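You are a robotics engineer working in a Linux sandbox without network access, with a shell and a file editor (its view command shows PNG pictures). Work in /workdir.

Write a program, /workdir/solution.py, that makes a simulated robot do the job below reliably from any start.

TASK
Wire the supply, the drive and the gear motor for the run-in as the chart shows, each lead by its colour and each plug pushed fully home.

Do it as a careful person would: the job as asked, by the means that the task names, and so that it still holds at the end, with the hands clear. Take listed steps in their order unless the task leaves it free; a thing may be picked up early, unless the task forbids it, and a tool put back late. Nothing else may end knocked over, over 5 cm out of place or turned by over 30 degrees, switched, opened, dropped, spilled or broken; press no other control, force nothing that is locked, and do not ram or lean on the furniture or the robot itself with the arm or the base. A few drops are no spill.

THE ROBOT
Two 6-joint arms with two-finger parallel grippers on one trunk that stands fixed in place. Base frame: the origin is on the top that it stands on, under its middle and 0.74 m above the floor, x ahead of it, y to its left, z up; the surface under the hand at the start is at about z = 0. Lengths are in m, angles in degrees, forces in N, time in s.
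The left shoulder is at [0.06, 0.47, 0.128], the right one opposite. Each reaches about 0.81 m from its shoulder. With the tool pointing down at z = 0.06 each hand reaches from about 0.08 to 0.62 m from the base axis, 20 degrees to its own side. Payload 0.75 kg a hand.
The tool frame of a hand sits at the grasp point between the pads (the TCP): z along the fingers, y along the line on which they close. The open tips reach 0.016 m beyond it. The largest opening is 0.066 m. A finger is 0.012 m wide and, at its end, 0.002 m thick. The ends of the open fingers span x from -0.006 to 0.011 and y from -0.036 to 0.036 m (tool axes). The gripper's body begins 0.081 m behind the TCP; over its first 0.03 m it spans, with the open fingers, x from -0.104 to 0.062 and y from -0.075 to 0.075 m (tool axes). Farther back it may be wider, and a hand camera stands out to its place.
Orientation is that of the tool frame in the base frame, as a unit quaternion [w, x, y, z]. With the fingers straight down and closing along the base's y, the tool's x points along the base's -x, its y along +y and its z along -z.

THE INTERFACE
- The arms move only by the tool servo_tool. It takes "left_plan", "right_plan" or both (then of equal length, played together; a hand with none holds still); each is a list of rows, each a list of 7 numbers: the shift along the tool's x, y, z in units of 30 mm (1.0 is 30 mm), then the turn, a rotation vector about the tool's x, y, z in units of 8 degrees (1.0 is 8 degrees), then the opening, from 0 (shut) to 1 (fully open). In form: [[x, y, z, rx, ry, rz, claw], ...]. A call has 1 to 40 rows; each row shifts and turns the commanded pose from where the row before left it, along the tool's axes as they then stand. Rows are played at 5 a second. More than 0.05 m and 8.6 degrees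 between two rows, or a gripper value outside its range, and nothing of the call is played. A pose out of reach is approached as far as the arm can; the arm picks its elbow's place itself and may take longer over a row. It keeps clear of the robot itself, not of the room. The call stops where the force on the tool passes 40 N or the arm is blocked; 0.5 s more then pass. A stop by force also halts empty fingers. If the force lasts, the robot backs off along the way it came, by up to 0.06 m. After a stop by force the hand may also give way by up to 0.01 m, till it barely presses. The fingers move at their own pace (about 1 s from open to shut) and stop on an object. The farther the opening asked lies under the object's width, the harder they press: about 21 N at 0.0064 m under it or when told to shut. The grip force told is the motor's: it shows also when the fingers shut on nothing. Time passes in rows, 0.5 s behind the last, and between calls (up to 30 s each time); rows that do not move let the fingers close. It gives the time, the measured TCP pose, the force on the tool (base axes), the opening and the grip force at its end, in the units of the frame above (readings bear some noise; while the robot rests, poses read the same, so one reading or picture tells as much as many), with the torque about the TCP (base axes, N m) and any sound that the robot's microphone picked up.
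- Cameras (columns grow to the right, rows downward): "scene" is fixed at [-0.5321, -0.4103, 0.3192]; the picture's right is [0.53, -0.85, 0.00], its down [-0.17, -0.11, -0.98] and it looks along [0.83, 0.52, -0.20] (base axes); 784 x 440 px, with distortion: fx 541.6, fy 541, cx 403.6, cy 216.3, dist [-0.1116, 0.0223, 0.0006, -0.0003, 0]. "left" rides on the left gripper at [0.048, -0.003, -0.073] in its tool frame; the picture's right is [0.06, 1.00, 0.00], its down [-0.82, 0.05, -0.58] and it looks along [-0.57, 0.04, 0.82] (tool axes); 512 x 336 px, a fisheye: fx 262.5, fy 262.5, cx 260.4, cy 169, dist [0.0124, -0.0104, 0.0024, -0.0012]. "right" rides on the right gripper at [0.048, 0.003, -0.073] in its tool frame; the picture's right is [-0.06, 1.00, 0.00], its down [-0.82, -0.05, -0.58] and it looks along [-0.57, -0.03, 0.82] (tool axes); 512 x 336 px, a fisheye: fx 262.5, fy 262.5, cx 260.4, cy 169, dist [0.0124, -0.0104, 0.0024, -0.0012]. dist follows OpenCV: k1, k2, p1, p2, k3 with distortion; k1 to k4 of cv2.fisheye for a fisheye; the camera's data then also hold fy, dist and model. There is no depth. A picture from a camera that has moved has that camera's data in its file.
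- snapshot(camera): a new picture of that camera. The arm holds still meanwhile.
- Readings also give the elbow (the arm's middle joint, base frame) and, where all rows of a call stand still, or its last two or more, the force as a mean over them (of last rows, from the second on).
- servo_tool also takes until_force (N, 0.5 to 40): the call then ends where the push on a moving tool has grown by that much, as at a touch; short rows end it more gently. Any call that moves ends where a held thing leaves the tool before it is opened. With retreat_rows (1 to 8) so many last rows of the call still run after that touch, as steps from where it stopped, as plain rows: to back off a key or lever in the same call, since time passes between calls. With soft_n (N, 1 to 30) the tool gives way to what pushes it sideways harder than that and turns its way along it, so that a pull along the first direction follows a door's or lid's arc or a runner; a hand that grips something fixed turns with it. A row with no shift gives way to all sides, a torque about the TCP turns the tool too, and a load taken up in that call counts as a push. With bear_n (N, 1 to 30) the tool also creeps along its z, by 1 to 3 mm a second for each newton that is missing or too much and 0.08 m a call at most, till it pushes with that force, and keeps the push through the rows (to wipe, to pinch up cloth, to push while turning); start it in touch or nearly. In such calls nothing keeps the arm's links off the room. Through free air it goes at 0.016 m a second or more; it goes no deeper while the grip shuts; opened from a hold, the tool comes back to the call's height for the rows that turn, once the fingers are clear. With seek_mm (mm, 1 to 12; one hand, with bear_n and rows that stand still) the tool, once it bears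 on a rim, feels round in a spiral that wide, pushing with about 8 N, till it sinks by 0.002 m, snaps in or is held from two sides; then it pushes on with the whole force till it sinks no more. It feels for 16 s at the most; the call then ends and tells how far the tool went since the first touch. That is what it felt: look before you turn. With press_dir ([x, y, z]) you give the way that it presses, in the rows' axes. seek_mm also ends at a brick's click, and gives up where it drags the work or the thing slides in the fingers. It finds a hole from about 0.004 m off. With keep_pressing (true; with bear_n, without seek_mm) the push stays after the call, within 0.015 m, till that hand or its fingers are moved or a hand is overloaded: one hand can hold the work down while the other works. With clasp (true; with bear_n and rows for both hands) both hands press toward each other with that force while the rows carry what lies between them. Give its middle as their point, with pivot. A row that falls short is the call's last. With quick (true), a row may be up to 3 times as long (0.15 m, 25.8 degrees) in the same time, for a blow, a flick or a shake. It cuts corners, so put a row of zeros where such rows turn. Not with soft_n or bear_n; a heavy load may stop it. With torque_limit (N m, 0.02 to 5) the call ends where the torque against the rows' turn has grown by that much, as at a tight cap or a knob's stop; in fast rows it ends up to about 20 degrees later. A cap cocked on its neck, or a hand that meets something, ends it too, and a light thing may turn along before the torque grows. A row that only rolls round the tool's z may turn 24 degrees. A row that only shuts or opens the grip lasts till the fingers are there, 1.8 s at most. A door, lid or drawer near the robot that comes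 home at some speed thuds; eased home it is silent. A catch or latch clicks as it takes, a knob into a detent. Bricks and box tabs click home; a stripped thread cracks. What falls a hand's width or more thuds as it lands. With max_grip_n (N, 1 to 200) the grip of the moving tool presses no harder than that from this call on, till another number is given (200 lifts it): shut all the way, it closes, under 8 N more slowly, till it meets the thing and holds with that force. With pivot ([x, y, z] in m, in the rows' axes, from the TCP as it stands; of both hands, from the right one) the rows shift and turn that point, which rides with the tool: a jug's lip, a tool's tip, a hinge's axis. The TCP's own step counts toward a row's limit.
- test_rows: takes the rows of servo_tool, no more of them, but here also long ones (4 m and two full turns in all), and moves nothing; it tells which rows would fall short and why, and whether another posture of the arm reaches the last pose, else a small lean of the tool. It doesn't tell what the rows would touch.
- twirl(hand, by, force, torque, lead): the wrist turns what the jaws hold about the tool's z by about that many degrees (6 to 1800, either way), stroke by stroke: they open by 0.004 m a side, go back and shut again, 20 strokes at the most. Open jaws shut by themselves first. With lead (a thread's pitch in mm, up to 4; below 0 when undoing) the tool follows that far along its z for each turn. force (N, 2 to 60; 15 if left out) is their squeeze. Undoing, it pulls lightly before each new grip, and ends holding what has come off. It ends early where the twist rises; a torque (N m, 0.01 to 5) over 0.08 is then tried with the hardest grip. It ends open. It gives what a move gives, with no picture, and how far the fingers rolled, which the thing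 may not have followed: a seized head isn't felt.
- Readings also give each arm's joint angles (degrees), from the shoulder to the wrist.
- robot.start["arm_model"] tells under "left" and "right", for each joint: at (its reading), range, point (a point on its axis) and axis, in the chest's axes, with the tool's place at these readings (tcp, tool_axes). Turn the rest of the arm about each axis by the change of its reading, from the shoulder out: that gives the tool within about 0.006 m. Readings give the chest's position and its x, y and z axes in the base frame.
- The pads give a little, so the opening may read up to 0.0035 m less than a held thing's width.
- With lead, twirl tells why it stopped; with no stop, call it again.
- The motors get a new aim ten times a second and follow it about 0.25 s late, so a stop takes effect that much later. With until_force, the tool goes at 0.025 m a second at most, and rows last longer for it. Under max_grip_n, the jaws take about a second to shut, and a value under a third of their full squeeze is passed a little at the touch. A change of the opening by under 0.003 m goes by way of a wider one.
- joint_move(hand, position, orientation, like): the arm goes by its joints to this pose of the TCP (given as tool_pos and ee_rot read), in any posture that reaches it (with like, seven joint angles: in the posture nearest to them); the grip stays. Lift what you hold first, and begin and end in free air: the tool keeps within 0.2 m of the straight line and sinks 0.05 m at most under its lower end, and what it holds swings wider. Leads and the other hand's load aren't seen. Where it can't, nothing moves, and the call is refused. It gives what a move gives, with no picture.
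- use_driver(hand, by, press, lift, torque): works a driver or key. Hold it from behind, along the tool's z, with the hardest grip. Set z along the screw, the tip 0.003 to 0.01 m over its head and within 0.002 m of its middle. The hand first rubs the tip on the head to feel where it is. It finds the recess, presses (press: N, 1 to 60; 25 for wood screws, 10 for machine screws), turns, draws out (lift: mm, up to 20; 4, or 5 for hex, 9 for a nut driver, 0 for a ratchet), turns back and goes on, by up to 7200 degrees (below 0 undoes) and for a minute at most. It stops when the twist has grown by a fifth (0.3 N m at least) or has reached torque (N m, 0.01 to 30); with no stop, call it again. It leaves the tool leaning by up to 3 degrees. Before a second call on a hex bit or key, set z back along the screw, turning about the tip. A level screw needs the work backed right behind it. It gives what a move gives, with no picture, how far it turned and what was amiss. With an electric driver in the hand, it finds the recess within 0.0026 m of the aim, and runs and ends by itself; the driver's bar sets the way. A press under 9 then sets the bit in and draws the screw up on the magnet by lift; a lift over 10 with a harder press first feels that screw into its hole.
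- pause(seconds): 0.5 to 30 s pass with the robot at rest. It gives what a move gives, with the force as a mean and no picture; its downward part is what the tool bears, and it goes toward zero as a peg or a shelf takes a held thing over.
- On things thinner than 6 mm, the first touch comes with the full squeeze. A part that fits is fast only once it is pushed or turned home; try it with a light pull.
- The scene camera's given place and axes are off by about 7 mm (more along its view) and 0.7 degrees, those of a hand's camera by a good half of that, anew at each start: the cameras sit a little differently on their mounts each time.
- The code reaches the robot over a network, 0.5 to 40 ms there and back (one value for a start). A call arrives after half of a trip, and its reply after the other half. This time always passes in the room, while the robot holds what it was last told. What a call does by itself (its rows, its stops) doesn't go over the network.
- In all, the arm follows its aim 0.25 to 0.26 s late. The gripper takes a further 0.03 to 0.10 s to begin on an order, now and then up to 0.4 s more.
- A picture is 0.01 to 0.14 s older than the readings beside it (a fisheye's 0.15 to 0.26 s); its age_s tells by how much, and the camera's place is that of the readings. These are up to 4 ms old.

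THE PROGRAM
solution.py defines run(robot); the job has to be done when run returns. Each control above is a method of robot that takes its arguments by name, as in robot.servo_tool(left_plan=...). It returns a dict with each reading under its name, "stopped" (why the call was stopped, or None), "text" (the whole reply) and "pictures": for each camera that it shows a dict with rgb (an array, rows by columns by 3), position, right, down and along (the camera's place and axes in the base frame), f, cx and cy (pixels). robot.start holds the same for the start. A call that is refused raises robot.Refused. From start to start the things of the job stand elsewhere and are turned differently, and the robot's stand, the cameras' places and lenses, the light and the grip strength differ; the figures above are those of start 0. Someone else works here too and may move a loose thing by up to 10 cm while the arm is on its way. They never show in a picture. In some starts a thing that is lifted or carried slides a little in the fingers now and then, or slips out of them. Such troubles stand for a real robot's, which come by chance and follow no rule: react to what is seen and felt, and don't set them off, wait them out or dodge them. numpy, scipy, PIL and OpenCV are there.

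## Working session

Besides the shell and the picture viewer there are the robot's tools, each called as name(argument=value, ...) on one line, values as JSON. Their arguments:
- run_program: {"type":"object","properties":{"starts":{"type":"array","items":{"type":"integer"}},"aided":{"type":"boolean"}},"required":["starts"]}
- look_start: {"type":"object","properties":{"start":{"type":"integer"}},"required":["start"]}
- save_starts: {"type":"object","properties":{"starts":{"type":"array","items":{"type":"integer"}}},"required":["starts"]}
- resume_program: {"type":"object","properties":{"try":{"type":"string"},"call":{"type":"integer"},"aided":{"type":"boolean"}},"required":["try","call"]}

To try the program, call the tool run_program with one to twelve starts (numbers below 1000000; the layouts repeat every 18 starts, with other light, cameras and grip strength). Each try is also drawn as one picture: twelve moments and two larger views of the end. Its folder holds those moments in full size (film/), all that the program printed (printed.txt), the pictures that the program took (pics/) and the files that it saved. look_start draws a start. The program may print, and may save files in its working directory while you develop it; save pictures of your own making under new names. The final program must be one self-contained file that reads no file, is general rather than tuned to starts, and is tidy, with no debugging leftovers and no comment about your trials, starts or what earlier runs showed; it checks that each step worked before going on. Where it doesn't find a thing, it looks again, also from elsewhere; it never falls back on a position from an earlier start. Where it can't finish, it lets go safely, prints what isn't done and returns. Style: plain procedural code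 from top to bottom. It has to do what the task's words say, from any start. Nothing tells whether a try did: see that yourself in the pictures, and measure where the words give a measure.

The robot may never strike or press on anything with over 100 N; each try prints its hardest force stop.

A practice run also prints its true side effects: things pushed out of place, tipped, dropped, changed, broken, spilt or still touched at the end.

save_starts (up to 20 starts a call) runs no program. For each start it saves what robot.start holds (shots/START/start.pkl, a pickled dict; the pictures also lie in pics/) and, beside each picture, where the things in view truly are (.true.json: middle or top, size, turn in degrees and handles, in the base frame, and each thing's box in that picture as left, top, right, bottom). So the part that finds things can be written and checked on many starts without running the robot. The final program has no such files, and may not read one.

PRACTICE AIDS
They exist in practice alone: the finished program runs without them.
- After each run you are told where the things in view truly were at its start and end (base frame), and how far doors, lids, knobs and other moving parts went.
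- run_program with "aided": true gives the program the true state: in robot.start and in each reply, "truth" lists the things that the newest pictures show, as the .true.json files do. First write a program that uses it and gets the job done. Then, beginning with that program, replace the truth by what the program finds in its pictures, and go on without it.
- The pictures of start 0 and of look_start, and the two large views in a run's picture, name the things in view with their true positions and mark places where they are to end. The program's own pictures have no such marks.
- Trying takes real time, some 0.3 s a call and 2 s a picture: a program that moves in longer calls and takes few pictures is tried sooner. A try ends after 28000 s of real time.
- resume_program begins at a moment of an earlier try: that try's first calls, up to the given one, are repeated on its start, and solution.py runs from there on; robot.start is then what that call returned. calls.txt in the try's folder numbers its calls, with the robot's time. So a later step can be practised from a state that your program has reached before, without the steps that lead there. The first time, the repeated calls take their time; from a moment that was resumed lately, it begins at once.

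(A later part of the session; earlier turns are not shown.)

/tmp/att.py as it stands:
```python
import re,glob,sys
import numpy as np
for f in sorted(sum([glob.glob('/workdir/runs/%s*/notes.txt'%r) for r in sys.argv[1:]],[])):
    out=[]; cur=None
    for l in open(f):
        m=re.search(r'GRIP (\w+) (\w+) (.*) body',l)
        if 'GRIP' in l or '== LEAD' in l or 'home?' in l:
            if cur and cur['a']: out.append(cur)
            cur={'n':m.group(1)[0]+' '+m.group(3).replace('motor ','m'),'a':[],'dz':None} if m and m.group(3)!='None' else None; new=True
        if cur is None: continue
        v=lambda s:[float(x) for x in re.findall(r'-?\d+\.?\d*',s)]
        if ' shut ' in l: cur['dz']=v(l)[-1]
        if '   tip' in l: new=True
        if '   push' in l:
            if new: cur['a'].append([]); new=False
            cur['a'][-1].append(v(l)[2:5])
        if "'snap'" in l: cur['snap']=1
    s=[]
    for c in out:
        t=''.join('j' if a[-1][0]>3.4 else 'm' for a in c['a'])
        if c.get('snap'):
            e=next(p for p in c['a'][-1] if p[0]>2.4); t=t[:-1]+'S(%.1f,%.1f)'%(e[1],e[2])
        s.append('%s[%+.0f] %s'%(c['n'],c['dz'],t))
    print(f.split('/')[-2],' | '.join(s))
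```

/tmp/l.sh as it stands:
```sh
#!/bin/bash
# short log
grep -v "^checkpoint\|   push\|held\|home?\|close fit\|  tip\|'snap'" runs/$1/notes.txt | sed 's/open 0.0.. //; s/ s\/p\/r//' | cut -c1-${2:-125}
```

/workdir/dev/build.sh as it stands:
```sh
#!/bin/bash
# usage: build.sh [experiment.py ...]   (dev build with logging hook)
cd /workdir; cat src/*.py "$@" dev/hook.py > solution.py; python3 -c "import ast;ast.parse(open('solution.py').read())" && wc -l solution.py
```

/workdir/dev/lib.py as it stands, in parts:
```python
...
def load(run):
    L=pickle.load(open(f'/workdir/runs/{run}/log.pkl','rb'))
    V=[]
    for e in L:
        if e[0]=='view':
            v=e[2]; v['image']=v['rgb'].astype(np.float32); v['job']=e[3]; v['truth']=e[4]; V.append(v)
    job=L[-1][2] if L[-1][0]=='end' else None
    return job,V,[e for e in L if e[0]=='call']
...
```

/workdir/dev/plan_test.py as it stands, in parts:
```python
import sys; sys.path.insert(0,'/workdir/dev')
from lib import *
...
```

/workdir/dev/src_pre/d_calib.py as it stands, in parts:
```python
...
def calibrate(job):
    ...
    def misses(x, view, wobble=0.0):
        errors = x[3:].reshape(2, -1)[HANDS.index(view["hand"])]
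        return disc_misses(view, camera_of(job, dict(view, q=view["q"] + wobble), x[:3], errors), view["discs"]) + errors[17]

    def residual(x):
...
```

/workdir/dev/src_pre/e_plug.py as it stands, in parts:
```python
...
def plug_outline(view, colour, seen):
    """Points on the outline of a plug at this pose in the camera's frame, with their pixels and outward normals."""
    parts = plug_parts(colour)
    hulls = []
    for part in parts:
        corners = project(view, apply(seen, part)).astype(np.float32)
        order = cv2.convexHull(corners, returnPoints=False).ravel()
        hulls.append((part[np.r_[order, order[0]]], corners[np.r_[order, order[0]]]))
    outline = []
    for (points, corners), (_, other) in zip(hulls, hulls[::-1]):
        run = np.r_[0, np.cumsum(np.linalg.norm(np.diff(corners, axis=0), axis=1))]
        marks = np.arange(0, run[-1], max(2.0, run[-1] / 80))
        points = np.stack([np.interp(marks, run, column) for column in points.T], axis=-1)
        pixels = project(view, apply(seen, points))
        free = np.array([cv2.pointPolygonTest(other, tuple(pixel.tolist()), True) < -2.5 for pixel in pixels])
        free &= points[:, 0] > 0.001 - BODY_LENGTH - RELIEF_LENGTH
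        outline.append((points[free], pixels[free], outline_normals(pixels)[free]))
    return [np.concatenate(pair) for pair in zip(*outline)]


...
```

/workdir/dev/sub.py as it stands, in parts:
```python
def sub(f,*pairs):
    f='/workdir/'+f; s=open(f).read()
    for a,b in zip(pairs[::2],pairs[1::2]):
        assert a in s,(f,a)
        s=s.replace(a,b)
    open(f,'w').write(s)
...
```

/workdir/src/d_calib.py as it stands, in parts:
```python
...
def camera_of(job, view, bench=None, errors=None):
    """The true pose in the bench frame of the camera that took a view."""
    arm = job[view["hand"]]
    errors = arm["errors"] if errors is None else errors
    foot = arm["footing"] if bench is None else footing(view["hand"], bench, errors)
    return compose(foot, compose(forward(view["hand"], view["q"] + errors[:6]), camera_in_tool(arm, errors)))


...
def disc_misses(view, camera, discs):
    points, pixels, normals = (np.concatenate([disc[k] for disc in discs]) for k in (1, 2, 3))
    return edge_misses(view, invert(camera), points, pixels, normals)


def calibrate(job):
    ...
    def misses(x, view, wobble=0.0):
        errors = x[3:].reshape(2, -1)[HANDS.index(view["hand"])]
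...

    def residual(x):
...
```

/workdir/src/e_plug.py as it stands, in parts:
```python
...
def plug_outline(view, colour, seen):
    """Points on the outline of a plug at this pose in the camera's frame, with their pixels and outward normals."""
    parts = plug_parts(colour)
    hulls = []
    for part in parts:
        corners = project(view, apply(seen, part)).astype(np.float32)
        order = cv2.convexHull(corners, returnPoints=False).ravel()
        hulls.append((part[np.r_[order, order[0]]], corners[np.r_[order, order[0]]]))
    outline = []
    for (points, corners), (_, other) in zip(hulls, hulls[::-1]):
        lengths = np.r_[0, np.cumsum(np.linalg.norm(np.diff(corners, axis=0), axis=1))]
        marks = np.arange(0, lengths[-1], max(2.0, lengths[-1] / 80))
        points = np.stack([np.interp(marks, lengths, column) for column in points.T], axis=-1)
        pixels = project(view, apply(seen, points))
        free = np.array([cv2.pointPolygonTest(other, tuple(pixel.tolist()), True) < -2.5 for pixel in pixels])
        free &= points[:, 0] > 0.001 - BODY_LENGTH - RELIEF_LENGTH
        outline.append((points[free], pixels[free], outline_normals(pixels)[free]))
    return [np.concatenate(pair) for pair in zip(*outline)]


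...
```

```bash
cd /workdir; export OMP_NUM_THREADS=1; python3 - <<'EOF'
import sys; sys.path.insert(0,'/workdir/dev')
from sub import *
sub('src/d_calib.py','''        return disc_misses(view, camera_of(job, dict(view, q=view["q"] + wobble), x[:3], errors), view["discs"]) + errors[17]
''','''        camera = camera_of(job, dict(view, q=view["q"] + wobble), x[:3], errors)
        return disc_misses(view, camera, view["discs"]) + errors[17]
''')
sub('src/e_plug.py','        run = np.r_[0,','        lengths = np.r_[0,','np.arange(0, run[-1], max(2.0, run[-1] / 80))','np.arange(0, lengths[-1], max(2.0, lengths[-1] / 80))','np.interp(marks, run, column)','np.interp(marks, lengths, column)')
EOF
python3 dev/final.py /tmp/final.py
cat > dev/replay.py <<'EOF'
"""feed a logged try's replies to a build and compare the calls it makes"""
import sys,pickle,numpy as np
prog,run=sys.argv[1:3]
L=pickle.load(open(f'/workdir/runs/{run}/log.pkl','rb'))
E={e[1]:e for e in L if e[0] in('call','view')}
class R:
    class Refused(Exception): pass
    start=pickle.load(open('/workdir/shots/%s/start.pkl'%run.split('start')[1],'rb')); n=0; worst=0
    def __getattr__(s,name):
        def call(**kw):
            R.n+=1; e=E.get(R.n)
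            if e is None: print(run,'no logged reply at',R.n,name); sys.exit()
            if e[0]=='view':
                assert name=='snapshot',(R.n,name); v={k:x for k,x in e[2].items() if k not in('discs','survey','q','hand','opening','n')}
                return {'pictures':{kw['camera']:v}}
            assert name==e[2] and set(kw)==set(e[3]),(R.n,name,e[2])
            for k in kw:
                if k=='hand': continue
                a,b=np.array(kw[k]),np.array(e[3][k])
                if a.shape!=b.shape or abs(a-b).max()>0.02: print(run,'differs at call',R.n,'of',max(E),a.shape,b.shape); sys.exit()
                R.worst=max(R.worst,abs(a-b).max())
            return e[4]
        return call
G={}; exec(open(prog).read(),G); G['run'](R()); print(run,'same',R.n,'of',max(E),'calls, worst',R.worst)
EOF
(for s in 101 103 104; do timeout 250 python3 dev/replay.py /tmp/final.py 045_start$s 2>&1 | tail -3; done > /tmp/rp1.txt) & for s in 155 105 106; do timeout 250 python3 dev/replay.py /tmp/final.py 045_start$s 2>&1 | tail -3; done; wait; cat /tmp/rp1.txt
```

```text
unused top ['run'] twice set()
UNDEFINED in run {'refusal'}
2286 lines, longest 120
045_start155 same 437 of 437 calls, worst 0
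045_start105 differs at call 94 of 329 (6, 7) (6, 7)
045_start106 differs at call 92 of 355 (6, 7) (6, 7)
045_start101 differs at call 57 of 501 (40, 7) (40, 7)
045_start103 no logged reply at 5 snapshot
045_start104 differs at call 52 of 335 (3, 7) (3, 7)
```

```bash
cd /workdir; export OMP_NUM_THREADS=1; cat dev/src_045/*.py | grep -v "^ *\(note\|checkpoint\)(" > /tmp/old.py; (for s in 101 104; do timeout 250 python3 dev/replay.py /tmp/old.py 045_start$s 2>&1 | tail -3; done > /tmp/rp1.txt) & for s in 105 106; do timeout 250 python3 dev/replay.py /tmp/old.py 045_start$s 2>&1 | tail -3; done; wait; cat /tmp/rp1.txt; grep -n "^\[\(49\|5[0-3]\)\]" runs/045_start104/notes.txt | cut -c1-150;  grep -n "^\[\(9[0-5]\)\]" runs/045_start105/notes.txt | cut -c1-150; grep -n "^\[\(5[0-9]\)\]" runs/045_start101/notes.txt | cut -c1-150
```

```text
045_start105 differs at call 94 of 329 (6, 7) (6, 7)
045_start106 differs at call 92 of 355 (6, 7) (6, 7)
045_start101 differs at call 57 of 501 (40, 7) (40, 7)
045_start104 differs at call 52 of 335 (3, 7) (3, 7)
10:[49]    held 0.88 [ 10.3  -0.4 -18. ] [-1.7 19.   0.5]
11:[49]    tip [-28.6   0.   -0.1] off [-0.1 -0.  -0. ]
12:[53]    push 0 [ 0.1  0.2 -0.2] [-3.3 -3.8  0.3] [0. 0. 0.]
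35:[90]    push 19 [ 8.1 -0.5 -0.4] [-8.7  4.3  2.8] [0.  0.9 0. ]
36:[91]    push 23 [ 8.4 -0.6 -0.2] [-11.    7.2  -0.7] [0.  1.1 0.4]
37:[92]    push 26 [10.7 -0.4 -0.2] [-9.6  1.4  0.2] [0.  1.5 0.7]
39:[93]    push 30 [12.8 -0.4 -0.2] [-12.7   0.    4.3] [0.  1.6 0.9]
40:[94]    push 32 [12.8 -0.4 -0.3] [-13.8   5.6   3.1] [0.  1.6 0.9]
8:[50] lay down at [-0.0313 -0.5421  0.0197] [-61.7538   9.8466  10.1511] towing
9:[59] survey left -0.11 0.21 0 [([-0.133, -0.257], 87, 0, 1.0)]
```

```bash
cd /workdir; export OMP_NUM_THREADS=1; cat > dev/replay2.py <<'EOF'
import sys,pickle,numpy as np
def play(prog,run):
    L=pickle.load(open(f'/workdir/runs/{run}/log.pkl','rb')); E={e[1]:e for e in L if e[0] in('call','view')}; out=[]
    class R:
        class Refused(Exception): pass
        start=pickle.load(open('/workdir/shots/%s/start.pkl'%run.split('start')[1],'rb'))
        def __getattr__(s,name):
            def call(**kw):
                out.append((name,kw)); e=E.get(len(out))
                if e is None or (e[0]=='view')!=(name=='snapshot'): raise KeyboardInterrupt
                if e[0]=='view': return {'pictures':{kw['camera']:{k:x for k,x in e[2].items() if k not in('discs','survey','q','hand','opening','n')}}}
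                return e[4]
            return call
    G={}; exec(open(prog).read(),G)
    try: G['run'](R())
    except KeyboardInterrupt: pass
    return out
for run in sys.argv[3:]:
    A,B=play(sys.argv[1],run),play(sys.argv[2],run); w=0
    for i,(a,b) in enumerate(zip(A,B)):
        assert a[0]==b[0] and set(a[1])==set(b[1]),(run,i)
        for k in a[1]:
            if not isinstance(a[1][k],str):
                d=abs(np.array(a[1][k])-np.array(b[1][k])).max(); w=max(w,d)
    print(run,len(A),len(B),w,flush=True)
EOF
(timeout 400 python3 dev/replay2.py /tmp/old.py /tmp/final.py 045_start101 045_start104 > /tmp/rp1.txt 2>&1) & timeout 400 python3 dev/replay2.py /tmp/old.py /tmp/final.py 045_start105 045_start106; wait; cat /tmp/rp1.txt; dev/build.sh; rm -rf dev/src_046; cp -r src dev/src_046
```

```text
045_start105 329 329 0
045_start106 355 355 0
045_start101 297 297 0
045_start104 92 92 3.3652388213664675e-05
2383 solution.py
```

run_program(starts=[48,49,50,51,52,53,54,55,56,57,58,59])

```text
start 48: the program ran to its end; ended at 759 s after 428 calls; force stops 0; side effects: none; picture: runs/046_start48/film.png
truly, at the start (base frame, m): red lead middle [0.139, 0.082, 0.003]; red plug middle [0.181, 0.257, 0.008], turned -14.0 degrees; red plug middle [0.097, -0.094, 0.008], turned 167.0 degrees; black lead middle [0.196, -0.06, 0.003]; black plug middle [0.208, 0.12, 0.008], turned -4.0 degrees; black plug middle [0.183, -0.239, 0.008], turned 176.0 degrees; orange lead middle [0.161, -0.078, 0.003]; orange plug middle [0.223, 0.081, 0.008], turned -36.0 degrees; orange plug middle [0.147, -0.254, 0.008], turned -180.0 degrees; green lead middle [0.071, -0.101, 0.003]; green plug middle [0.055, 0.078, 0.008], turned 5.0 degrees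; green plug middle [0.087, -0.279, 0.008], turned -175.0 degrees; wiring chart middle [0.499, -0.151, 0.142], turned -78.0 degrees
truly, at the end (base frame, m): red lead middle [0.142, 0.139, 0.032]; red plug middle [0.222, 0.24, 0.048], turned -90.0 degrees; red plug middle [0.222, 0.022, 0.048], turned -90.0 degrees; black lead middle [0.165, 0.056, 0.045]; black plug middle [0.222, 0.14, 0.048], turned -90.0 degrees; black plug middle [0.222, -0.03, 0.048], turned -70.0 degrees; orange lead middle [0.137, -0.173, 0.024]; orange plug middle [0.22, -0.086, 0.048], turned -90.0 degrees; orange plug middle [0.22, -0.27, 0.048], turned -90.0 degrees; green lead middle [0.134, -0.228, 0.034]; green plug middle [0.222, -0.142, 0.048], turned -90.0 degrees; green plug middle [0.222, -0.328, 0.048], turned -90.0 degrees; wiring chart middle [0.499, -0.151, 0.142], turned -78.0 degrees
cpu 38 s, robot time 759.0, calls 428

start 49: the program ran to its end; ended at 769 s after 465 calls; force stops 0; side effects: none; picture: runs/046_start49/film.png
truly, at the start (base frame, m): red lead middle [0.111, 0.007, 0.003]; red plug middle [0.103, 0.187, 0.008], turned 3.0 degrees; red plug middle [0.122, -0.173, 0.008], turned -177.0 degrees; black lead middle [0.194, -0.067, 0.003]; black plug middle [0.18, 0.113, 0.008], turned 4.0 degrees; black plug middle [0.207, -0.246, 0.008], turned -176.0 degrees; orange lead middle [0.132, -0.068, 0.003]; orange plug middle [0.125, 0.109, 0.008], turned 2.0 degrees; orange plug middle [0.138, -0.246, 0.008], turned -178.0 degrees; green lead middle [0.047, -0.008, 0.003]; green plug middle [0.026, 0.17, 0.008], turned 7.0 degrees; green plug middle [0.068, -0.186, 0.008], turned -173.0 degrees; wiring chart middle [0.512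, -0.003, 0.142], turned -84.0 degrees
truly, at the end (base frame, m): red lead middle [0.143, 0.142, 0.036]; red plug middle [0.222, 0.24, 0.048], turned -90.0 degrees; red plug middle [0.222, 0.022, 0.048], turned -91.0 degrees; black lead middle [0.147, 0.076, 0.022]; black plug middle [0.222, 0.14, 0.048], turned -90.0 degrees; black plug middle [0.222, -0.03, 0.048], turned -90.0 degrees; orange lead middle [0.136, -0.17, 0.028]; orange plug middle [0.219, -0.086, 0.047], turned -91.0 degrees; orange plug middle [0.22, -0.27, 0.047], turned -90.0 degrees; green lead middle [0.153, -0.238, 0.026]; green plug middle [0.222, -0.142, 0.048], turned -90.0 degrees; green plug middle [0.221, -0.328, 0.048], turned -90.0 degrees
cpu 36 s, robot time 769.1, calls 465

start 50: the program ran to its end; ended at 1008 s after 539 calls; force stops 0; side effects: none; picture: runs/046_start50/film.png
truly, at the start (base frame, m): red lead middle [0.146, 0.179, 0.003]; red plug middle [0.13, 0.358, 0.008], turned 5.0 degrees; red plug middle [0.163, 0.0, 0.008], turned -175.0 degrees; black lead middle [0.186, 0.069, 0.003]; black plug middle [0.174, 0.249, 0.008], turned 4.0 degrees; black plug middle [0.197, -0.111, 0.008], turned -176.0 degrees; orange lead middle [0.133, -0.001, 0.003]; orange plug middle [0.13, 0.177, 0.008], turned 1.0 degrees; orange plug middle [0.136, -0.179, 0.008], turned -179.0 degrees; green lead middle [0.049, -0.031, 0.003]; green plug middle [0.035, 0.148, 0.008], turned 5.0 degrees; green plug middle [0.063, -0.21, 0.008], turned -175.0 degrees; wiring chart middle [0.535, -0.019, 0.142], turned -103.0 degrees
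truly, at the end (base frame, m): red lead middle [0.141, 0.188, 0.032]; red plug middle [0.222, 0.29, 0.048], turned -90.0 degrees; red plug middle [0.222, 0.072, 0.047], turned -89.0 degrees; black lead middle [0.132, 0.112, 0.031]; black plug middle [0.222, 0.19, 0.048], turned -90.0 degrees; black plug middle [0.222, 0.02, 0.048], turned -90.0 degrees; orange lead middle [0.134, -0.132, 0.031]; orange plug middle [0.22, -0.036, 0.048], turned 124.0 degrees; orange plug middle [0.22, -0.22, 0.048], turned -91.0 degrees; green lead middle [0.058, -0.228, 0.018]; green plug middle [-0.013, -0.112, 0.011], turned -37.0 degrees; green plug middle [0.221, -0.278, 0.048], turned -90.0 degrees
Not done: the green lead is not plugged into ENCODER.
cpu 51 s, robot time 1008.3, calls 539

start 51: the program ran to its end; ended at 742 s after 452 calls; force stops 0; side effects: none; picture: runs/046_start51/film.png
truly, at the start (base frame, m): red lead middle [0.055, -0.012, 0.003]; red plug middle [0.06, 0.168, 0.008], turned -2.0 degrees; red plug middle [0.05, -0.192, 0.008], turned 178.0 degrees; black lead middle [0.193, -0.037, 0.003]; black plug middle [0.201, 0.143, 0.008], turned -3.0 degrees; black plug middle [0.185, -0.217, 0.008], turned 178.0 degrees; orange lead middle [0.125, 0.005, 0.003]; orange plug middle [0.129, 0.182, 0.008], turned -1.0 degrees; orange plug middle [0.122, -0.173, 0.008], turned 179.0 degrees; green lead middle [0.169, -0.173, 0.003]; green plug middle [0.2, 0.004, 0.008], turned -10.0 degrees; green plug middle [0.138, -0.35, 0.008], turned 170.0 degrees; wiring chart middle [0.481, 0.008, 0.142], turned -98.0 degrees
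truly, at the end (base frame, m): red lead middle [0.142, 0.14, 0.035]; red plug middle [0.222, 0.24, 0.048], turned -90.0 degrees; red plug middle [0.222, 0.022, 0.048], turned -90.0 degrees; black lead middle [0.143, 0.074, 0.025]; black plug middle [0.222, 0.14, 0.048], turned -90.0 degrees; black plug middle [0.222, -0.03, 0.047], turned -90.0 degrees; orange lead middle [0.133, -0.172, 0.04]; orange plug middle [0.22, -0.086, 0.048], turned -125.0 degrees; orange plug middle [0.219, -0.27, 0.049], turned -90.0 degrees; green lead middle [0.136, -0.229, 0.027]; green plug middle [0.221, -0.142, 0.048], turned -90.0 degrees; green plug middle [0.222, -0.328, 0.048], turned -90.0 degrees
cpu 41 s, robot time 742.0, calls 452

start 52: the program ran to its end; ended at 687 s after 376 calls; force stops 0; side effects: none; picture: runs/046_start52/film.png
truly, at the start (base frame, m): red lead middle [0.171, 0.124, 0.003]; red plug middle [0.179, 0.304, 0.008], turned -2.0 degrees; red plug middle [0.163, -0.056, 0.008], turned 178.0 degrees; black lead middle [0.186, -0.078, 0.003]; black plug middle [0.198, 0.098, 0.008], turned -14.0 degrees; black plug middle [0.18, -0.255, 0.008], turned 174.0 degrees; orange lead middle [0.132, -0.067, 0.003]; orange plug middle [0.134, 0.111, 0.008], turned 0.0 degrees; orange plug middle [0.131, -0.244, 0.008], turned 179.0 degrees; green lead middle [0.17, -0.184, 0.004]; green plug middle [0.206, -0.009, 0.008], turned -12.0 degrees; green plug middle [0.14, -0.36, 0.008], turned 170.0 degrees; wiring chart middle [0.467, -0.047, 0.142], turned -92.0 degrees
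truly, at the end (base frame, m): red lead middle [0.145, 0.139, 0.028]; red plug middle [0.222, 0.022, 0.048], turned -89.0 degrees; black lead middle [0.164, 0.047, 0.037]; black plug middle [0.222, 0.14, 0.048], turned -90.0 degrees; black plug middle [0.222, -0.03, 0.048], turned 90.0 degrees; orange lead middle [0.135, -0.176, 0.029]; orange plug middle [0.22, -0.086, 0.048], turned -91.0 degrees; orange plug middle [0.22, -0.27, 0.048], turned -90.0 degrees; green lead middle [0.141, -0.223, 0.033]; green plug middle [0.221, -0.142, 0.048], turned -90.0 degrees; green plug middle [0.221, -0.328, 0.048], turned -91.0 degrees
cpu 42 s, robot time 687.1, calls 376

start 53: the program ran to its end; ended at 861 s after 436 calls; force stops 0; side effects: none; picture: runs/046_start53/film.png
truly, at the start (base frame, m): red lead middle [0.051, 0.037, 0.003]; red plug middle [0.114, 0.206, 0.008], turned -20.0 degrees; red plug middle [-0.01, -0.132, 0.008], turned 160.0 degrees; black lead middle [0.202, 0.019, 0.003]; black plug middle [0.199, 0.196, 0.008], turned -3.0 degrees; black plug middle [0.164, -0.144, 0.008], turned 146.0 degrees; orange lead middle [0.198, -0.106, 0.004]; orange plug middle [0.221, 0.071, 0.008], turned -7.0 degrees; orange plug middle [0.18, -0.283, 0.008], turned 177.0 degrees; green lead middle [0.054, -0.114, 0.003]; green plug middle [0.067, 0.065, 0.008], turned -3.0 degrees; green plug middle [0.041, -0.293, 0.008], turned 177.0 degrees; wiring chart middle [0.529, -0.001, 0.142], turned -74.0 degrees
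truly, at the end (base frame, m): red lead middle [0.141, 0.188, 0.034]; red plug middle [0.222, 0.29, 0.048], turned -90.0 degrees; red plug middle [0.222, 0.072, 0.048], turned -90.0 degrees; black lead middle [0.147, 0.111, 0.042]; black plug middle [0.222, 0.19, 0.048], turned -91.0 degrees; black plug middle [0.222, 0.02, 0.048], turned 91.0 degrees; orange lead middle [0.136, -0.125, 0.026]; orange plug middle [0.22, -0.036, 0.048], turned -90.0 degrees; orange plug middle [0.22, -0.22, 0.048], turned -90.0 degrees; green lead middle [0.135, -0.175, 0.032]; green plug middle [0.221, -0.092, 0.048], turned -90.0 degrees; green plug middle [0.221, -0.278, 0.048], turned -91.0 degrees
cpu 50 s, robot time 861.3, calls 436

start 54: the program ran to its end; ended at 987 s after 600 calls; force stops 0; side effects: ri orange lead b is still touched; picture: runs/046_start54/film.png
truly, at the start (base frame, m): red lead middle [0.143, 0.141, 0.003]; red plug middle [0.181, 0.318, 0.008], turned -11.0 degrees; red plug middle [0.112, -0.037, 0.008], turned 176.0 degrees; black lead middle [0.174, 0.03, 0.003]; black plug middle [0.19, 0.207, 0.008], turned -12.0 degrees; black plug middle [0.183, -0.149, 0.008], turned -175.0 degrees; orange lead middle [0.082, -0.028, 0.007]; orange plug middle [0.082, 0.145, 0.008], turned -176.0 degrees; orange plug middle [0.027, -0.196, 0.008], turned 172.0 degrees; green lead middle [0.073, -0.065, 0.003]; green plug middle [0.046, 0.112, 0.008], turned 8.0 degrees; green plug middle [0.097, -0.241, 0.008], turned -178.0 degrees; wiring chart middle [0.516, -0.015, 0.142], turned -109.0 degrees
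truly, at the end (base frame, m): red lead middle [0.141, 0.188, 0.034]; red plug middle [0.222, 0.072, 0.048], turned -90.0 degrees; black lead middle [0.139, 0.123, 0.025]; black plug middle [0.222, 0.19, 0.048], turned -90.0 degrees; black plug middle [0.222, 0.02, 0.048], turned -90.0 degrees; orange lead middle [0.161, -0.123, 0.035]; orange plug middle [0.089, -0.009, 0.008], turned -115.0 degrees; orange plug middle [0.21, -0.22, 0.047], turned -147.0 degrees; green lead middle [0.136, -0.178, 0.027]; green plug middle [0.221, -0.092, 0.048], turned -89.0 degrees; green plug middle [0.221, -0.278, 0.048], turned -90.0 degrees; wiring chart middle [0.516, -0.015, 0.142], turned -109.0 degrees
(most recent call last):
  File "solution.py", line 2379, in run
    _run(Proxy(robot))
    ~~~~^^^^^^^^^^^^^^
  File "solution.py", line 2300, in run
    wire_up(job)
    ~~~~~~~^^^^^
  File "solution.py", line 2288, in wire_up
    if grip is None or not work_on(job, grip):
                           ~~~~~~~^^^^^^^^^^^
  File "solution.py", line 2207, in work_on
    elif (len(open_sockets(job, colour)) == 1 or pull_through(job, grip, held, end)) and plug_in(job, grip, held):
                                                                                         ~~~~~~~^^^^^^^^^^^^^^^^^
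  File "solution.py", line 2110, in plug_in
    line_up(job, hand, moved(pose, [-0.002, 0, 0]), tip)
    ~~~~~~~^^^^^^^^^^^^^^^^^^^^^^^^^^^^^^^^^^^^^^^^^^^^^
  File "solution.py", line 2001, in line_up
    if not follow(job, hand, [job[hand]["q"] + nudge_for(job, hand, moved(pose, [-back, 0, 0]), tip)], learn=0.35):
           ~~~~~~^^^^^^^^^^^^^^^^^^^^^^^^^^^^^^^^^^^^^^^^^^^^^^^^^^^^^^^^^^^^^^^^^^^^^^^^^^^^^^^^^^^^^^^^^^^^^^^^^
  File "solution.py", line 415, in follow
    free = send(job, hand, aims[:-1] + [aims[-1] + [0, 0, 0, 0, 0, ROLL_BACK], aims[-1]], opening, rest)
  File "solution.py", line 393, in send
    reply = job["robot"].servo_tool(**{hand + "_plan": np.array(rows[first:first + 40]).tolist()})
  File "solution.py", line 2326, in call
    if s.n > CAP: raise RuntimeError('dev cap on calls')
                  ^^^^^^^^^^^^^^^^^^^^^^^^^^^^^^^^^^^^^^
RuntimeError: dev cap on calls

cpu 55 s, robot time 986.8, calls 600

start 55: the program ran to its end; ended at 717 s after 424 calls; force stops 0; side effects: none; picture: runs/046_start55/film.png
truly, at the start (base frame, m): red lead middle [0.087, -0.011, 0.003]; red plug middle [0.064, 0.168, 0.008], turned 8.0 degrees; red plug middle [0.111, -0.189, 0.008], turned -173.0 degrees; black lead middle [0.19, -0.056, 0.003]; black plug middle [0.187, 0.123, 0.008], turned 0.0 degrees; black plug middle [0.194, -0.234, 0.008], turned 180.0 degrees; orange lead middle [0.135, -0.107, 0.003]; orange plug middle [0.141, 0.07, 0.008], turned -2.0 degrees; orange plug middle [0.13, -0.285, 0.008], turned 178.0 degrees; green lead middle [0.18, -0.176, 0.004]; green plug middle [0.218, -0.001, 0.008], turned -14.0 degrees; green plug middle [0.153, -0.353, 0.008], turned 172.0 degrees; wiring chart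 middle [0.491, -0.075, 0.142], turned -107.0 degrees
truly, at the end (base frame, m): red lead middle [0.145, 0.13, 0.024]; red plug middle [0.222, 0.022, 0.048], turned -90.0 degrees; black lead middle [0.145, 0.077, 0.027]; black plug middle [0.222, 0.14, 0.048], turned -90.0 degrees; black plug middle [0.222, -0.03, 0.048], turned -89.0 degrees; orange lead middle [0.133, -0.179, 0.032]; orange plug middle [0.22, -0.086, 0.048], turned -90.0 degrees; orange plug middle [0.22, -0.27, 0.048], turned -90.0 degrees; green lead middle [0.145, -0.219, 0.029]; green plug middle [0.221, -0.142, 0.047], turned -90.0 degrees; green plug middle [0.221, -0.328, 0.048], turned -90.0 degrees
cpu 37 s, robot time 716.7, calls 424

start 56: the program ran to its end; ended at 643 s after 366 calls; force stops 0; side effects: none; picture: runs/046_start56/film.png
truly, at the start (base frame, m): red lead middle [0.116, 0.096, 0.003]; red plug middle [0.114, 0.276, 0.008], turned 1.0 degrees; red plug middle [0.119, -0.084, 0.008], turned -179.0 degrees; black lead middle [0.184, 0.038, 0.003]; black plug middle [0.168, 0.216, 0.008], turned 3.0 degrees; black plug middle [0.215, -0.14, 0.008], turned -168.0 degrees; orange lead middle [0.17, -0.096, 0.003]; orange plug middle [0.149, 0.081, 0.008], turned 7.0 degrees; orange plug middle [0.192, -0.273, 0.008], turned -173.0 degrees; green lead middle [0.044, 0.033, 0.003]; green plug middle [0.06, 0.211, 0.008], turned -5.0 degrees; green plug middle [0.027, -0.146, 0.008], turned 175.0 degrees; wiring chart middle [0.542, -0.04, 0.142], turned -101.0 degrees
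truly, at the end (base frame, m): red lead middle [0.14, 0.135, 0.034]; red plug middle [0.222, 0.24, 0.048], turned -90.0 degrees; red plug middle [0.222, 0.022, 0.048], turned -89.0 degrees; black lead middle [0.132, 0.065, 0.031]; black plug middle [0.222, 0.14, 0.048], turned -90.0 degrees; black plug middle [0.222, -0.03, 0.048], turned -89.0 degrees; orange lead middle [0.138, -0.171, 0.023]; orange plug middle [0.219, -0.086, 0.047], turned -90.0 degrees; orange plug middle [0.22, -0.27, 0.048], turned -90.0 degrees; green lead middle [0.136, -0.23, 0.025]; green plug middle [0.221, -0.142, 0.048], turned -90.0 degrees; green plug middle [0.221, -0.328, 0.048], turned -90.0 degrees
cpu 34 s, robot time 642.6, calls 366

start 57: the program ran to its end; ended at 652 s after 375 calls; force stops 0; side effects: none; picture: runs/046_start57/film.png
truly, at the start (base frame, m): red lead middle [0.125, 0.109, 0.003]; red plug middle [0.134, 0.289, 0.008], turned -3.0 degrees; red plug middle [0.116, -0.071, 0.008], turned 177.0 degrees; black lead middle [0.175, 0.018, 0.003]; black plug middle [0.175, 0.198, 0.008], turned 0.0 degrees; black plug middle [0.178, -0.161, 0.008], turned 175.0 degrees; orange lead middle [0.156, -0.173, 0.004]; orange plug middle [0.212, -0.007, 0.008], turned -24.0 degrees; orange plug middle [0.126, -0.348, 0.008], turned 170.0 degrees; green lead middle [0.057, -0.086, 0.003]; green plug middle [0.057, 0.094, 0.008], turned 0.0 degrees; green plug middle [0.057, -0.265, 0.008], turned -180.0 degrees; wiring chart middle [0.529, -0.017, 0.142], turned -92.0 degrees
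truly, at the end (base frame, m): red lead middle [0.141, 0.137, 0.033]; red plug middle [0.222, 0.24, 0.048], turned -90.0 degrees; red plug middle [0.222, 0.022, 0.048], turned -89.0 degrees; black lead middle [0.133, 0.058, 0.03]; black plug middle [0.222, 0.14, 0.048], turned -90.0 degrees; black plug middle [0.222, -0.03, 0.048], turned -89.0 degrees; orange lead middle [0.141, -0.174, 0.023]; orange plug middle [0.22, -0.086, 0.048], turned -90.0 degrees; orange plug middle [0.219, -0.27, 0.047], turned -162.0 degrees; green lead middle [0.133, -0.238, 0.034]; green plug middle [0.221, -0.143, 0.048], turned -87.0 degrees; green plug middle [0.221, -0.328, 0.048], turned -90.0 degrees
cpu 35 s, robot time 651.9, calls 375

start 58: the program ran to its end; ended at 552 s after 318 calls; force stops 0; side effects: none; picture: runs/046_start58/film.png
truly, at the start (base frame, m): red lead middle [0.047, -0.021, 0.003]; red plug middle [0.064, 0.158, 0.008], turned -5.0 degrees; red plug middle [0.03, -0.2, 0.008], turned 175.0 degrees; black lead middle [0.191, -0.022, 0.003]; black plug middle [0.177, 0.157, 0.008], turned 5.0 degrees; black plug middle [0.205, -0.202, 0.008], turned -175.0 degrees; orange lead middle [0.142, -0.028, 0.003]; orange plug middle [0.134, 0.148, 0.008], turned 0.0 degrees; orange plug middle [0.169, -0.204, 0.008], turned -167.0 degrees; green lead middle [0.113, -0.162, 0.003]; green plug middle [0.074, 0.013, 0.008], turned 13.0 degrees; green plug middle [0.152, -0.337, 0.008], turned -167.0 degrees; wiring chart middle [0.538, -0.059, 0.142], turned -97.0 degrees
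truly, at the end (base frame, m): red lead middle [0.143, 0.132, 0.025]; red plug middle [0.222, 0.24, 0.048], turned -90.0 degrees; red plug middle [0.222, 0.022, 0.048], turned -90.0 degrees; black lead middle [0.145, 0.078, 0.029]; black plug middle [0.222, 0.14, 0.048], turned -90.0 degrees; black plug middle [0.222, -0.03, 0.048], turned -88.0 degrees; orange lead middle [0.137, -0.184, 0.028]; orange plug middle [0.22, -0.086, 0.048], turned 171.0 degrees; orange plug middle [0.22, -0.27, 0.048], turned -90.0 degrees; green lead middle [0.134, -0.228, 0.033]; green plug middle [0.222, -0.142, 0.048], turned -90.0 degrees; green plug middle [0.222, -0.328, 0.048], turned -90.0 degrees
cpu 28 s, robot time 552.5, calls 318

start 59: the program ran to its end; ended at 659 s after 380 calls; force stops 0; side effects: none; picture: runs/046_start59/film.png
truly, at the start (base frame, m): red lead middle [0.144, 0.083, 0.004]; red plug middle [0.14, 0.257, 0.008], turned -7.0 degrees; red plug middle [0.101, -0.078, 0.008], turned 148.0 degrees; black lead middle [0.188, -0.071, 0.003]; black plug middle [0.183, 0.108, 0.008], turned 2.0 degrees; black plug middle [0.194, -0.251, 0.008], turned -178.0 degrees; orange lead middle [0.147, -0.022, 0.007]; orange plug middle [0.209, 0.134, 0.011], turned -39.0 degrees; orange plug middle [0.133, -0.197, 0.008], turned 179.0 degrees; green lead middle [0.052, -0.025, 0.003]; green plug middle [0.042, 0.154, 0.008], turned 3.0 degrees; green plug middle [0.062, -0.205, 0.008], turned -177.0 degrees; wiring chart middle [0.44, -0.035, 0.142], turned -104.0 degrees
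truly, at the end (base frame, m): red lead middle [0.146, 0.127, 0.026]; red plug middle [0.222, 0.022, 0.048], turned -90.0 degrees; black lead middle [0.142, 0.076, 0.029]; black plug middle [0.222, 0.14, 0.048], turned -90.0 degrees; black plug middle [0.222, -0.03, 0.048], turned -90.0 degrees; orange lead middle [0.136, -0.171, 0.03]; orange plug middle [0.22, -0.086, 0.048], turned -90.0 degrees; orange plug middle [0.22, -0.27, 0.048], turned -91.0 degrees; green lead middle [0.138, -0.227, 0.022]; green plug middle [0.221, -0.142, 0.047], turned -90.0 degrees; green plug middle [0.221, -0.328, 0.048], turned -90.0 degrees
cpu 31 s, robot time 659.0, calls 380
```

```bash
cd /workdir; python3 /tmp/att.py 046 | sed 's/([^)]*)//g' | cut -c5-240; /tmp/l.sh 046_start50 150 | grep -v "shut 0.0 0.01[34]" | awk '/LEAD green/{g=1} /LEAD (red|black|orange)/{g=0} g' | grep -v "== LEAD" | sed -n 1,90p
```

```text
start48 r mENCODER[+0] S | r ENCODER[+1] S | l 24 V[+0] S | l +[-0] S | r mPOWER[-0] S | r MOTOR[+0] S | l 0 V[+2] S | l -[+0] jjj | l -[+0] S
start49 r mENCODER[-0] S | r ENCODER[-0] S | l 24 V[-0] S | r +[-1] S | r 0 V[+1] jjj | l 0 V[-0] S | l -[+0] mjjS | r mPOWER[-0] S | r MOTOR[+1] S
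start50 r mENCODER[-0] S | l 0 V[-0] S | r -[-0] jS | l 24 V[+0] S | l +[+1] S | r mPOWER[-0] S | r MOTOR[-1] S
start51 l 24 V[-1] S | l +[+1] S | l 0 V[+1] S | l -[+2] jjS | r mPOWER[-1] jjj | r mENCODER[-0] S | r ENCODER[-0] S | r mPOWER[-1] jjS | r MOTOR[-0] S
start52 l 24 V[-0] S | l +[+0] S | r mPOWER[-0] S | r MOTOR[+0] S | r mENCODER[-0] S | r ENCODER[+1] S | l 0 V[+0] S | l -[+1] S
start53 l 24 V[-1] S | l +[+2] S | r mPOWER[+0] S | r mENCODER[-1] S | r ENCODER[+3] S | r MOTOR[+2] S | r 0 V[-1] mmS | l -[+0] S
start54 r mENCODER[-0] S | r ENCODER[+1] S | l 24 V[-0] S | l +[+2] S | l 0 V[+0] S | l -[+4] S | l mPOWER[-1] jjj | l mPOWER[+1] jjj | l mPOWER[+0] jjmmmm
start55 l 24 V[+0] S | l +[+1] S | r mPOWER[-1] S | r MOTOR[+0] mmmmmm | r MOTOR[-1] S | r mENCODER[-1] S | r ENCODER[-1] S | l 0 V[-0] S | l -[-0] S
start56 r mENCODER[-1] S | r ENCODER[-0] S | l 0 V[-0] mS | l -[+1] S | l 24 V[+0] S | l +[-0] S | r mPOWER[-0] S | r MOTOR[+1] S
start57 r mENCODER[-0] S | r ENCODER[+0] S | l 0 V[-0] S | l -[-0] S | l 24 V[-0] S | l +[+1] mS | r mPOWER[+1] S | r MOTOR[-0] S
start58 l 24 V[+0] S | l +[+2] S | r mENCODER[-1] S | r ENCODER[-1] S | r mPOWER[-0] S | r MOTOR[-0] S | l 0 V[+0] S | l -[+0] S
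start59 l 24 V[-1] S | l +[-0] S | r mENCODER[-0] S | r ENCODER[+0] S | r mPOWER[-0] S | r MOTOR[+1] S | l 0 V[-0] S | l -[-0] jjS
[37] GRIP right green motor ENCODER body [-0.173 -0.199] -86 8 19 -5 cost 1.0
[44] shut 0.0 0.0151 [-0.1 -0.7 -0.3]
[45] pull [-0.1716 -0.1986] to [-0.1   -0.329  0.09 ] -78 end [-0.2002  0.1552] -> [-0.1742  0.0049] 103
[67] survey right -0.13 0.1 -20 []
[70] survey left -0.13 0.1 -20 []
[73] survey right -0.11 0.06 0 []
[76] survey left -0.11 0.06 0 []
[79] survey right -0.14 0.25 -20 []
[79] GRIP right green None cable [-0.164 -0.062] 90 0 0 0 cost 4.2
[85] shut 0.0 0.0028 [ 0.3 -0.6 -0.2]
[86] lay down at [-0.1001 -0.0533  0.0157] [83.4181  0.      0.    ] 
[93] survey right -0.11 0.06 0 [([-0.092, 0.007], 95, 0, 0.93)]
[93] GRIP right green ENCODER body [-0.092  0.007] 95 0 19 0 cost 3.8
[95] not there [([-0.093, 0.007], 93, 29, 0.79)]
[95] GRIP right green None cable [-0.098 -0.052] 80 0 0 0 cost 4.3
[101] shut 0.0 0.0021 [ 0.2 -1.  -0.3]
[102] lay down at [-0.1271 -0.0536  0.0157] [67.1009  0.      0.    ] 
[109] survey right -0.11 0.06 0 [([-0.116, 0.001], 80, 0, 0.98)]
[109] GRIP right green ENCODER body [-0.116  0.001] 80 0 19 0 cost 1.3
[111] not there [([-0.114, 0.001], 78, 77, 0.88)]
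[113] GRIP right green None cable [-0.122 -0.038] 70 0 0 0 cost 3.6
[119] shut 0.0 0.0024 [-0.6 -0.3 -0.2]
[120] lay down at [-0.2513 -0.1391  0.0157] [21.3509 -0.      0.    ] 
[336] survey right -0.13 0.1 -20 [([-0.223, -0.122], 26, 0, 0.83)]
[336] GRIP right green ENCODER body [-0.223 -0.122] 26 0 19 0 cost 0.0
[338] not there [([-0.221, -0.122], 27, -90, 0.95)]
[341] ROLL right [-0.222 -0.121] 27 -90 [27.  0. 33.] [-0.246 -0.117  0.019] [ 31.  -0. -11.]
[345] neck 0.0066 [ 0.75 -5.35  3.25]
[353] now [([-0.232, -0.11], 39, -63, 0.94)]
[356] ROLL right [-0.231 -0.11 ] 39 -63 [ 39.   0. -11.] [-0.242 -0.128  0.016] [39.  0. 44.]
[360] neck 0.0099 [-1.56  3.09 11.85]
[368] now [([-0.237, -0.104], 46, -56, 0.95)]
[371] ROLL right [-0.237 -0.105] 46 33 [46.  0. 44.] [-0.252 -0.117  0.019] [ 46.   0. -11.]
[375] neck 0.0062 [-0.39 -3.85  3.71]
[383] now [([-0.235, -0.109], 40, -59, 0.95)]
[386] ROLL right [-0.235 -0.109] 39 -59 [ 39.   0. -11.] [-0.245 -0.128  0.016] [39.  0. 44.]
[390] neck 0.0105 [-0.62 -1.46 10.56]
[395] now [([-0.235, -0.109], 40, -58, 0.94)]
[398] ROLL right [-0.234 -0.109] 40 -58 [40.  0. 44.] [-0.251 -0.12   0.019] [ 40.   0. -11.]
[402] neck 0.0064 [ 0.54 -6.69  5.59]
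[410] now [([-0.235, -0.114], 39, -60, 0.95)]
[413] ROLL right [-0.235 -0.114] 38 -59 [ 38.   0. -11.] [-0.245 -0.132  0.016] [38. -0. 44.]
[417] neck 0.0107 [-1.45  0.34  9.29]
[422] now [([-0.234, -0.114], 40, -58, 0.95)]
[425] ROLL right [-0.235 -0.114] 40 -58 [40.  0. 44.] [-0.259 -0.115  0.019] [ 44.   0. -11.]
[429] neck 0.0063 [ 0.24 -4.92  3.95]
[437] now [([-0.244, -0.107], 48, -64, 0.95)]
[441] ROLL right [-0.245 -0.107] 48 -61 [-132.   -0.   33.] [-0.26  -0.129  0.018] [-132.    0.  -22.]
[445] neck 0.0065 [-2.94  4.91  0.66]
[454] now [([-0.248, -0.103], 54, 33, 0.95)]
[459] ROLL right [-0.252 -0.108] 55 -90 [55.  0. 44.] [-0.28  -0.113  0.016] [ 59.  -0. -44.]
[463] neck 0.0049 [-0.12 -5.96  5.24]
[471] now [([-0.256, -0.103], 56, -90, 0.82)]
[474] ROLL right [-0.255 -0.101] 55 -90 [-125.   -0.   44.] [-0.257 -0.132  0.018] [-129.    0.  -22.]
[478] neck 0.0065 [-4.58  6.99 -0.24]
[486] now [([-0.25, -0.107], 57, 0, 0.84)]
[486] GRIP right green ENCODER body [-0.25  -0.107] 57 0 19 0 cost 0.0
[488] not there [([-0.248, -0.105], 54, -61, 0.94)]
[492] ROLL right [-0.247 -0.104] 54 -58 [-126.    0.  -11.] [-0.269 -0.121  0.016] [-126.   -0.   44.]
[496] neck 0.0065 [-0.21  0.85  4.28]
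[504] now [([-0.245, -0.107], 50, -63, 0.94)]
[508] ROLL right [-0.246 -0.107] 49 -63 [-131.   -0.   33.] [-0.259 -0.13   0.018] [-131.    0.  -22.]
[512] neck 0.0067 [-1.93  2.14  5.4 ]
[520] now [([-0.251, -0.107], 57, 0, 0.76)]
[520] GRIP right green ENCODER body [-0.251 -0.107] 57 0 19 0 cost 0.0
[522] not there [([-0.248, -0.103], 53, -60, 0.95)]
```

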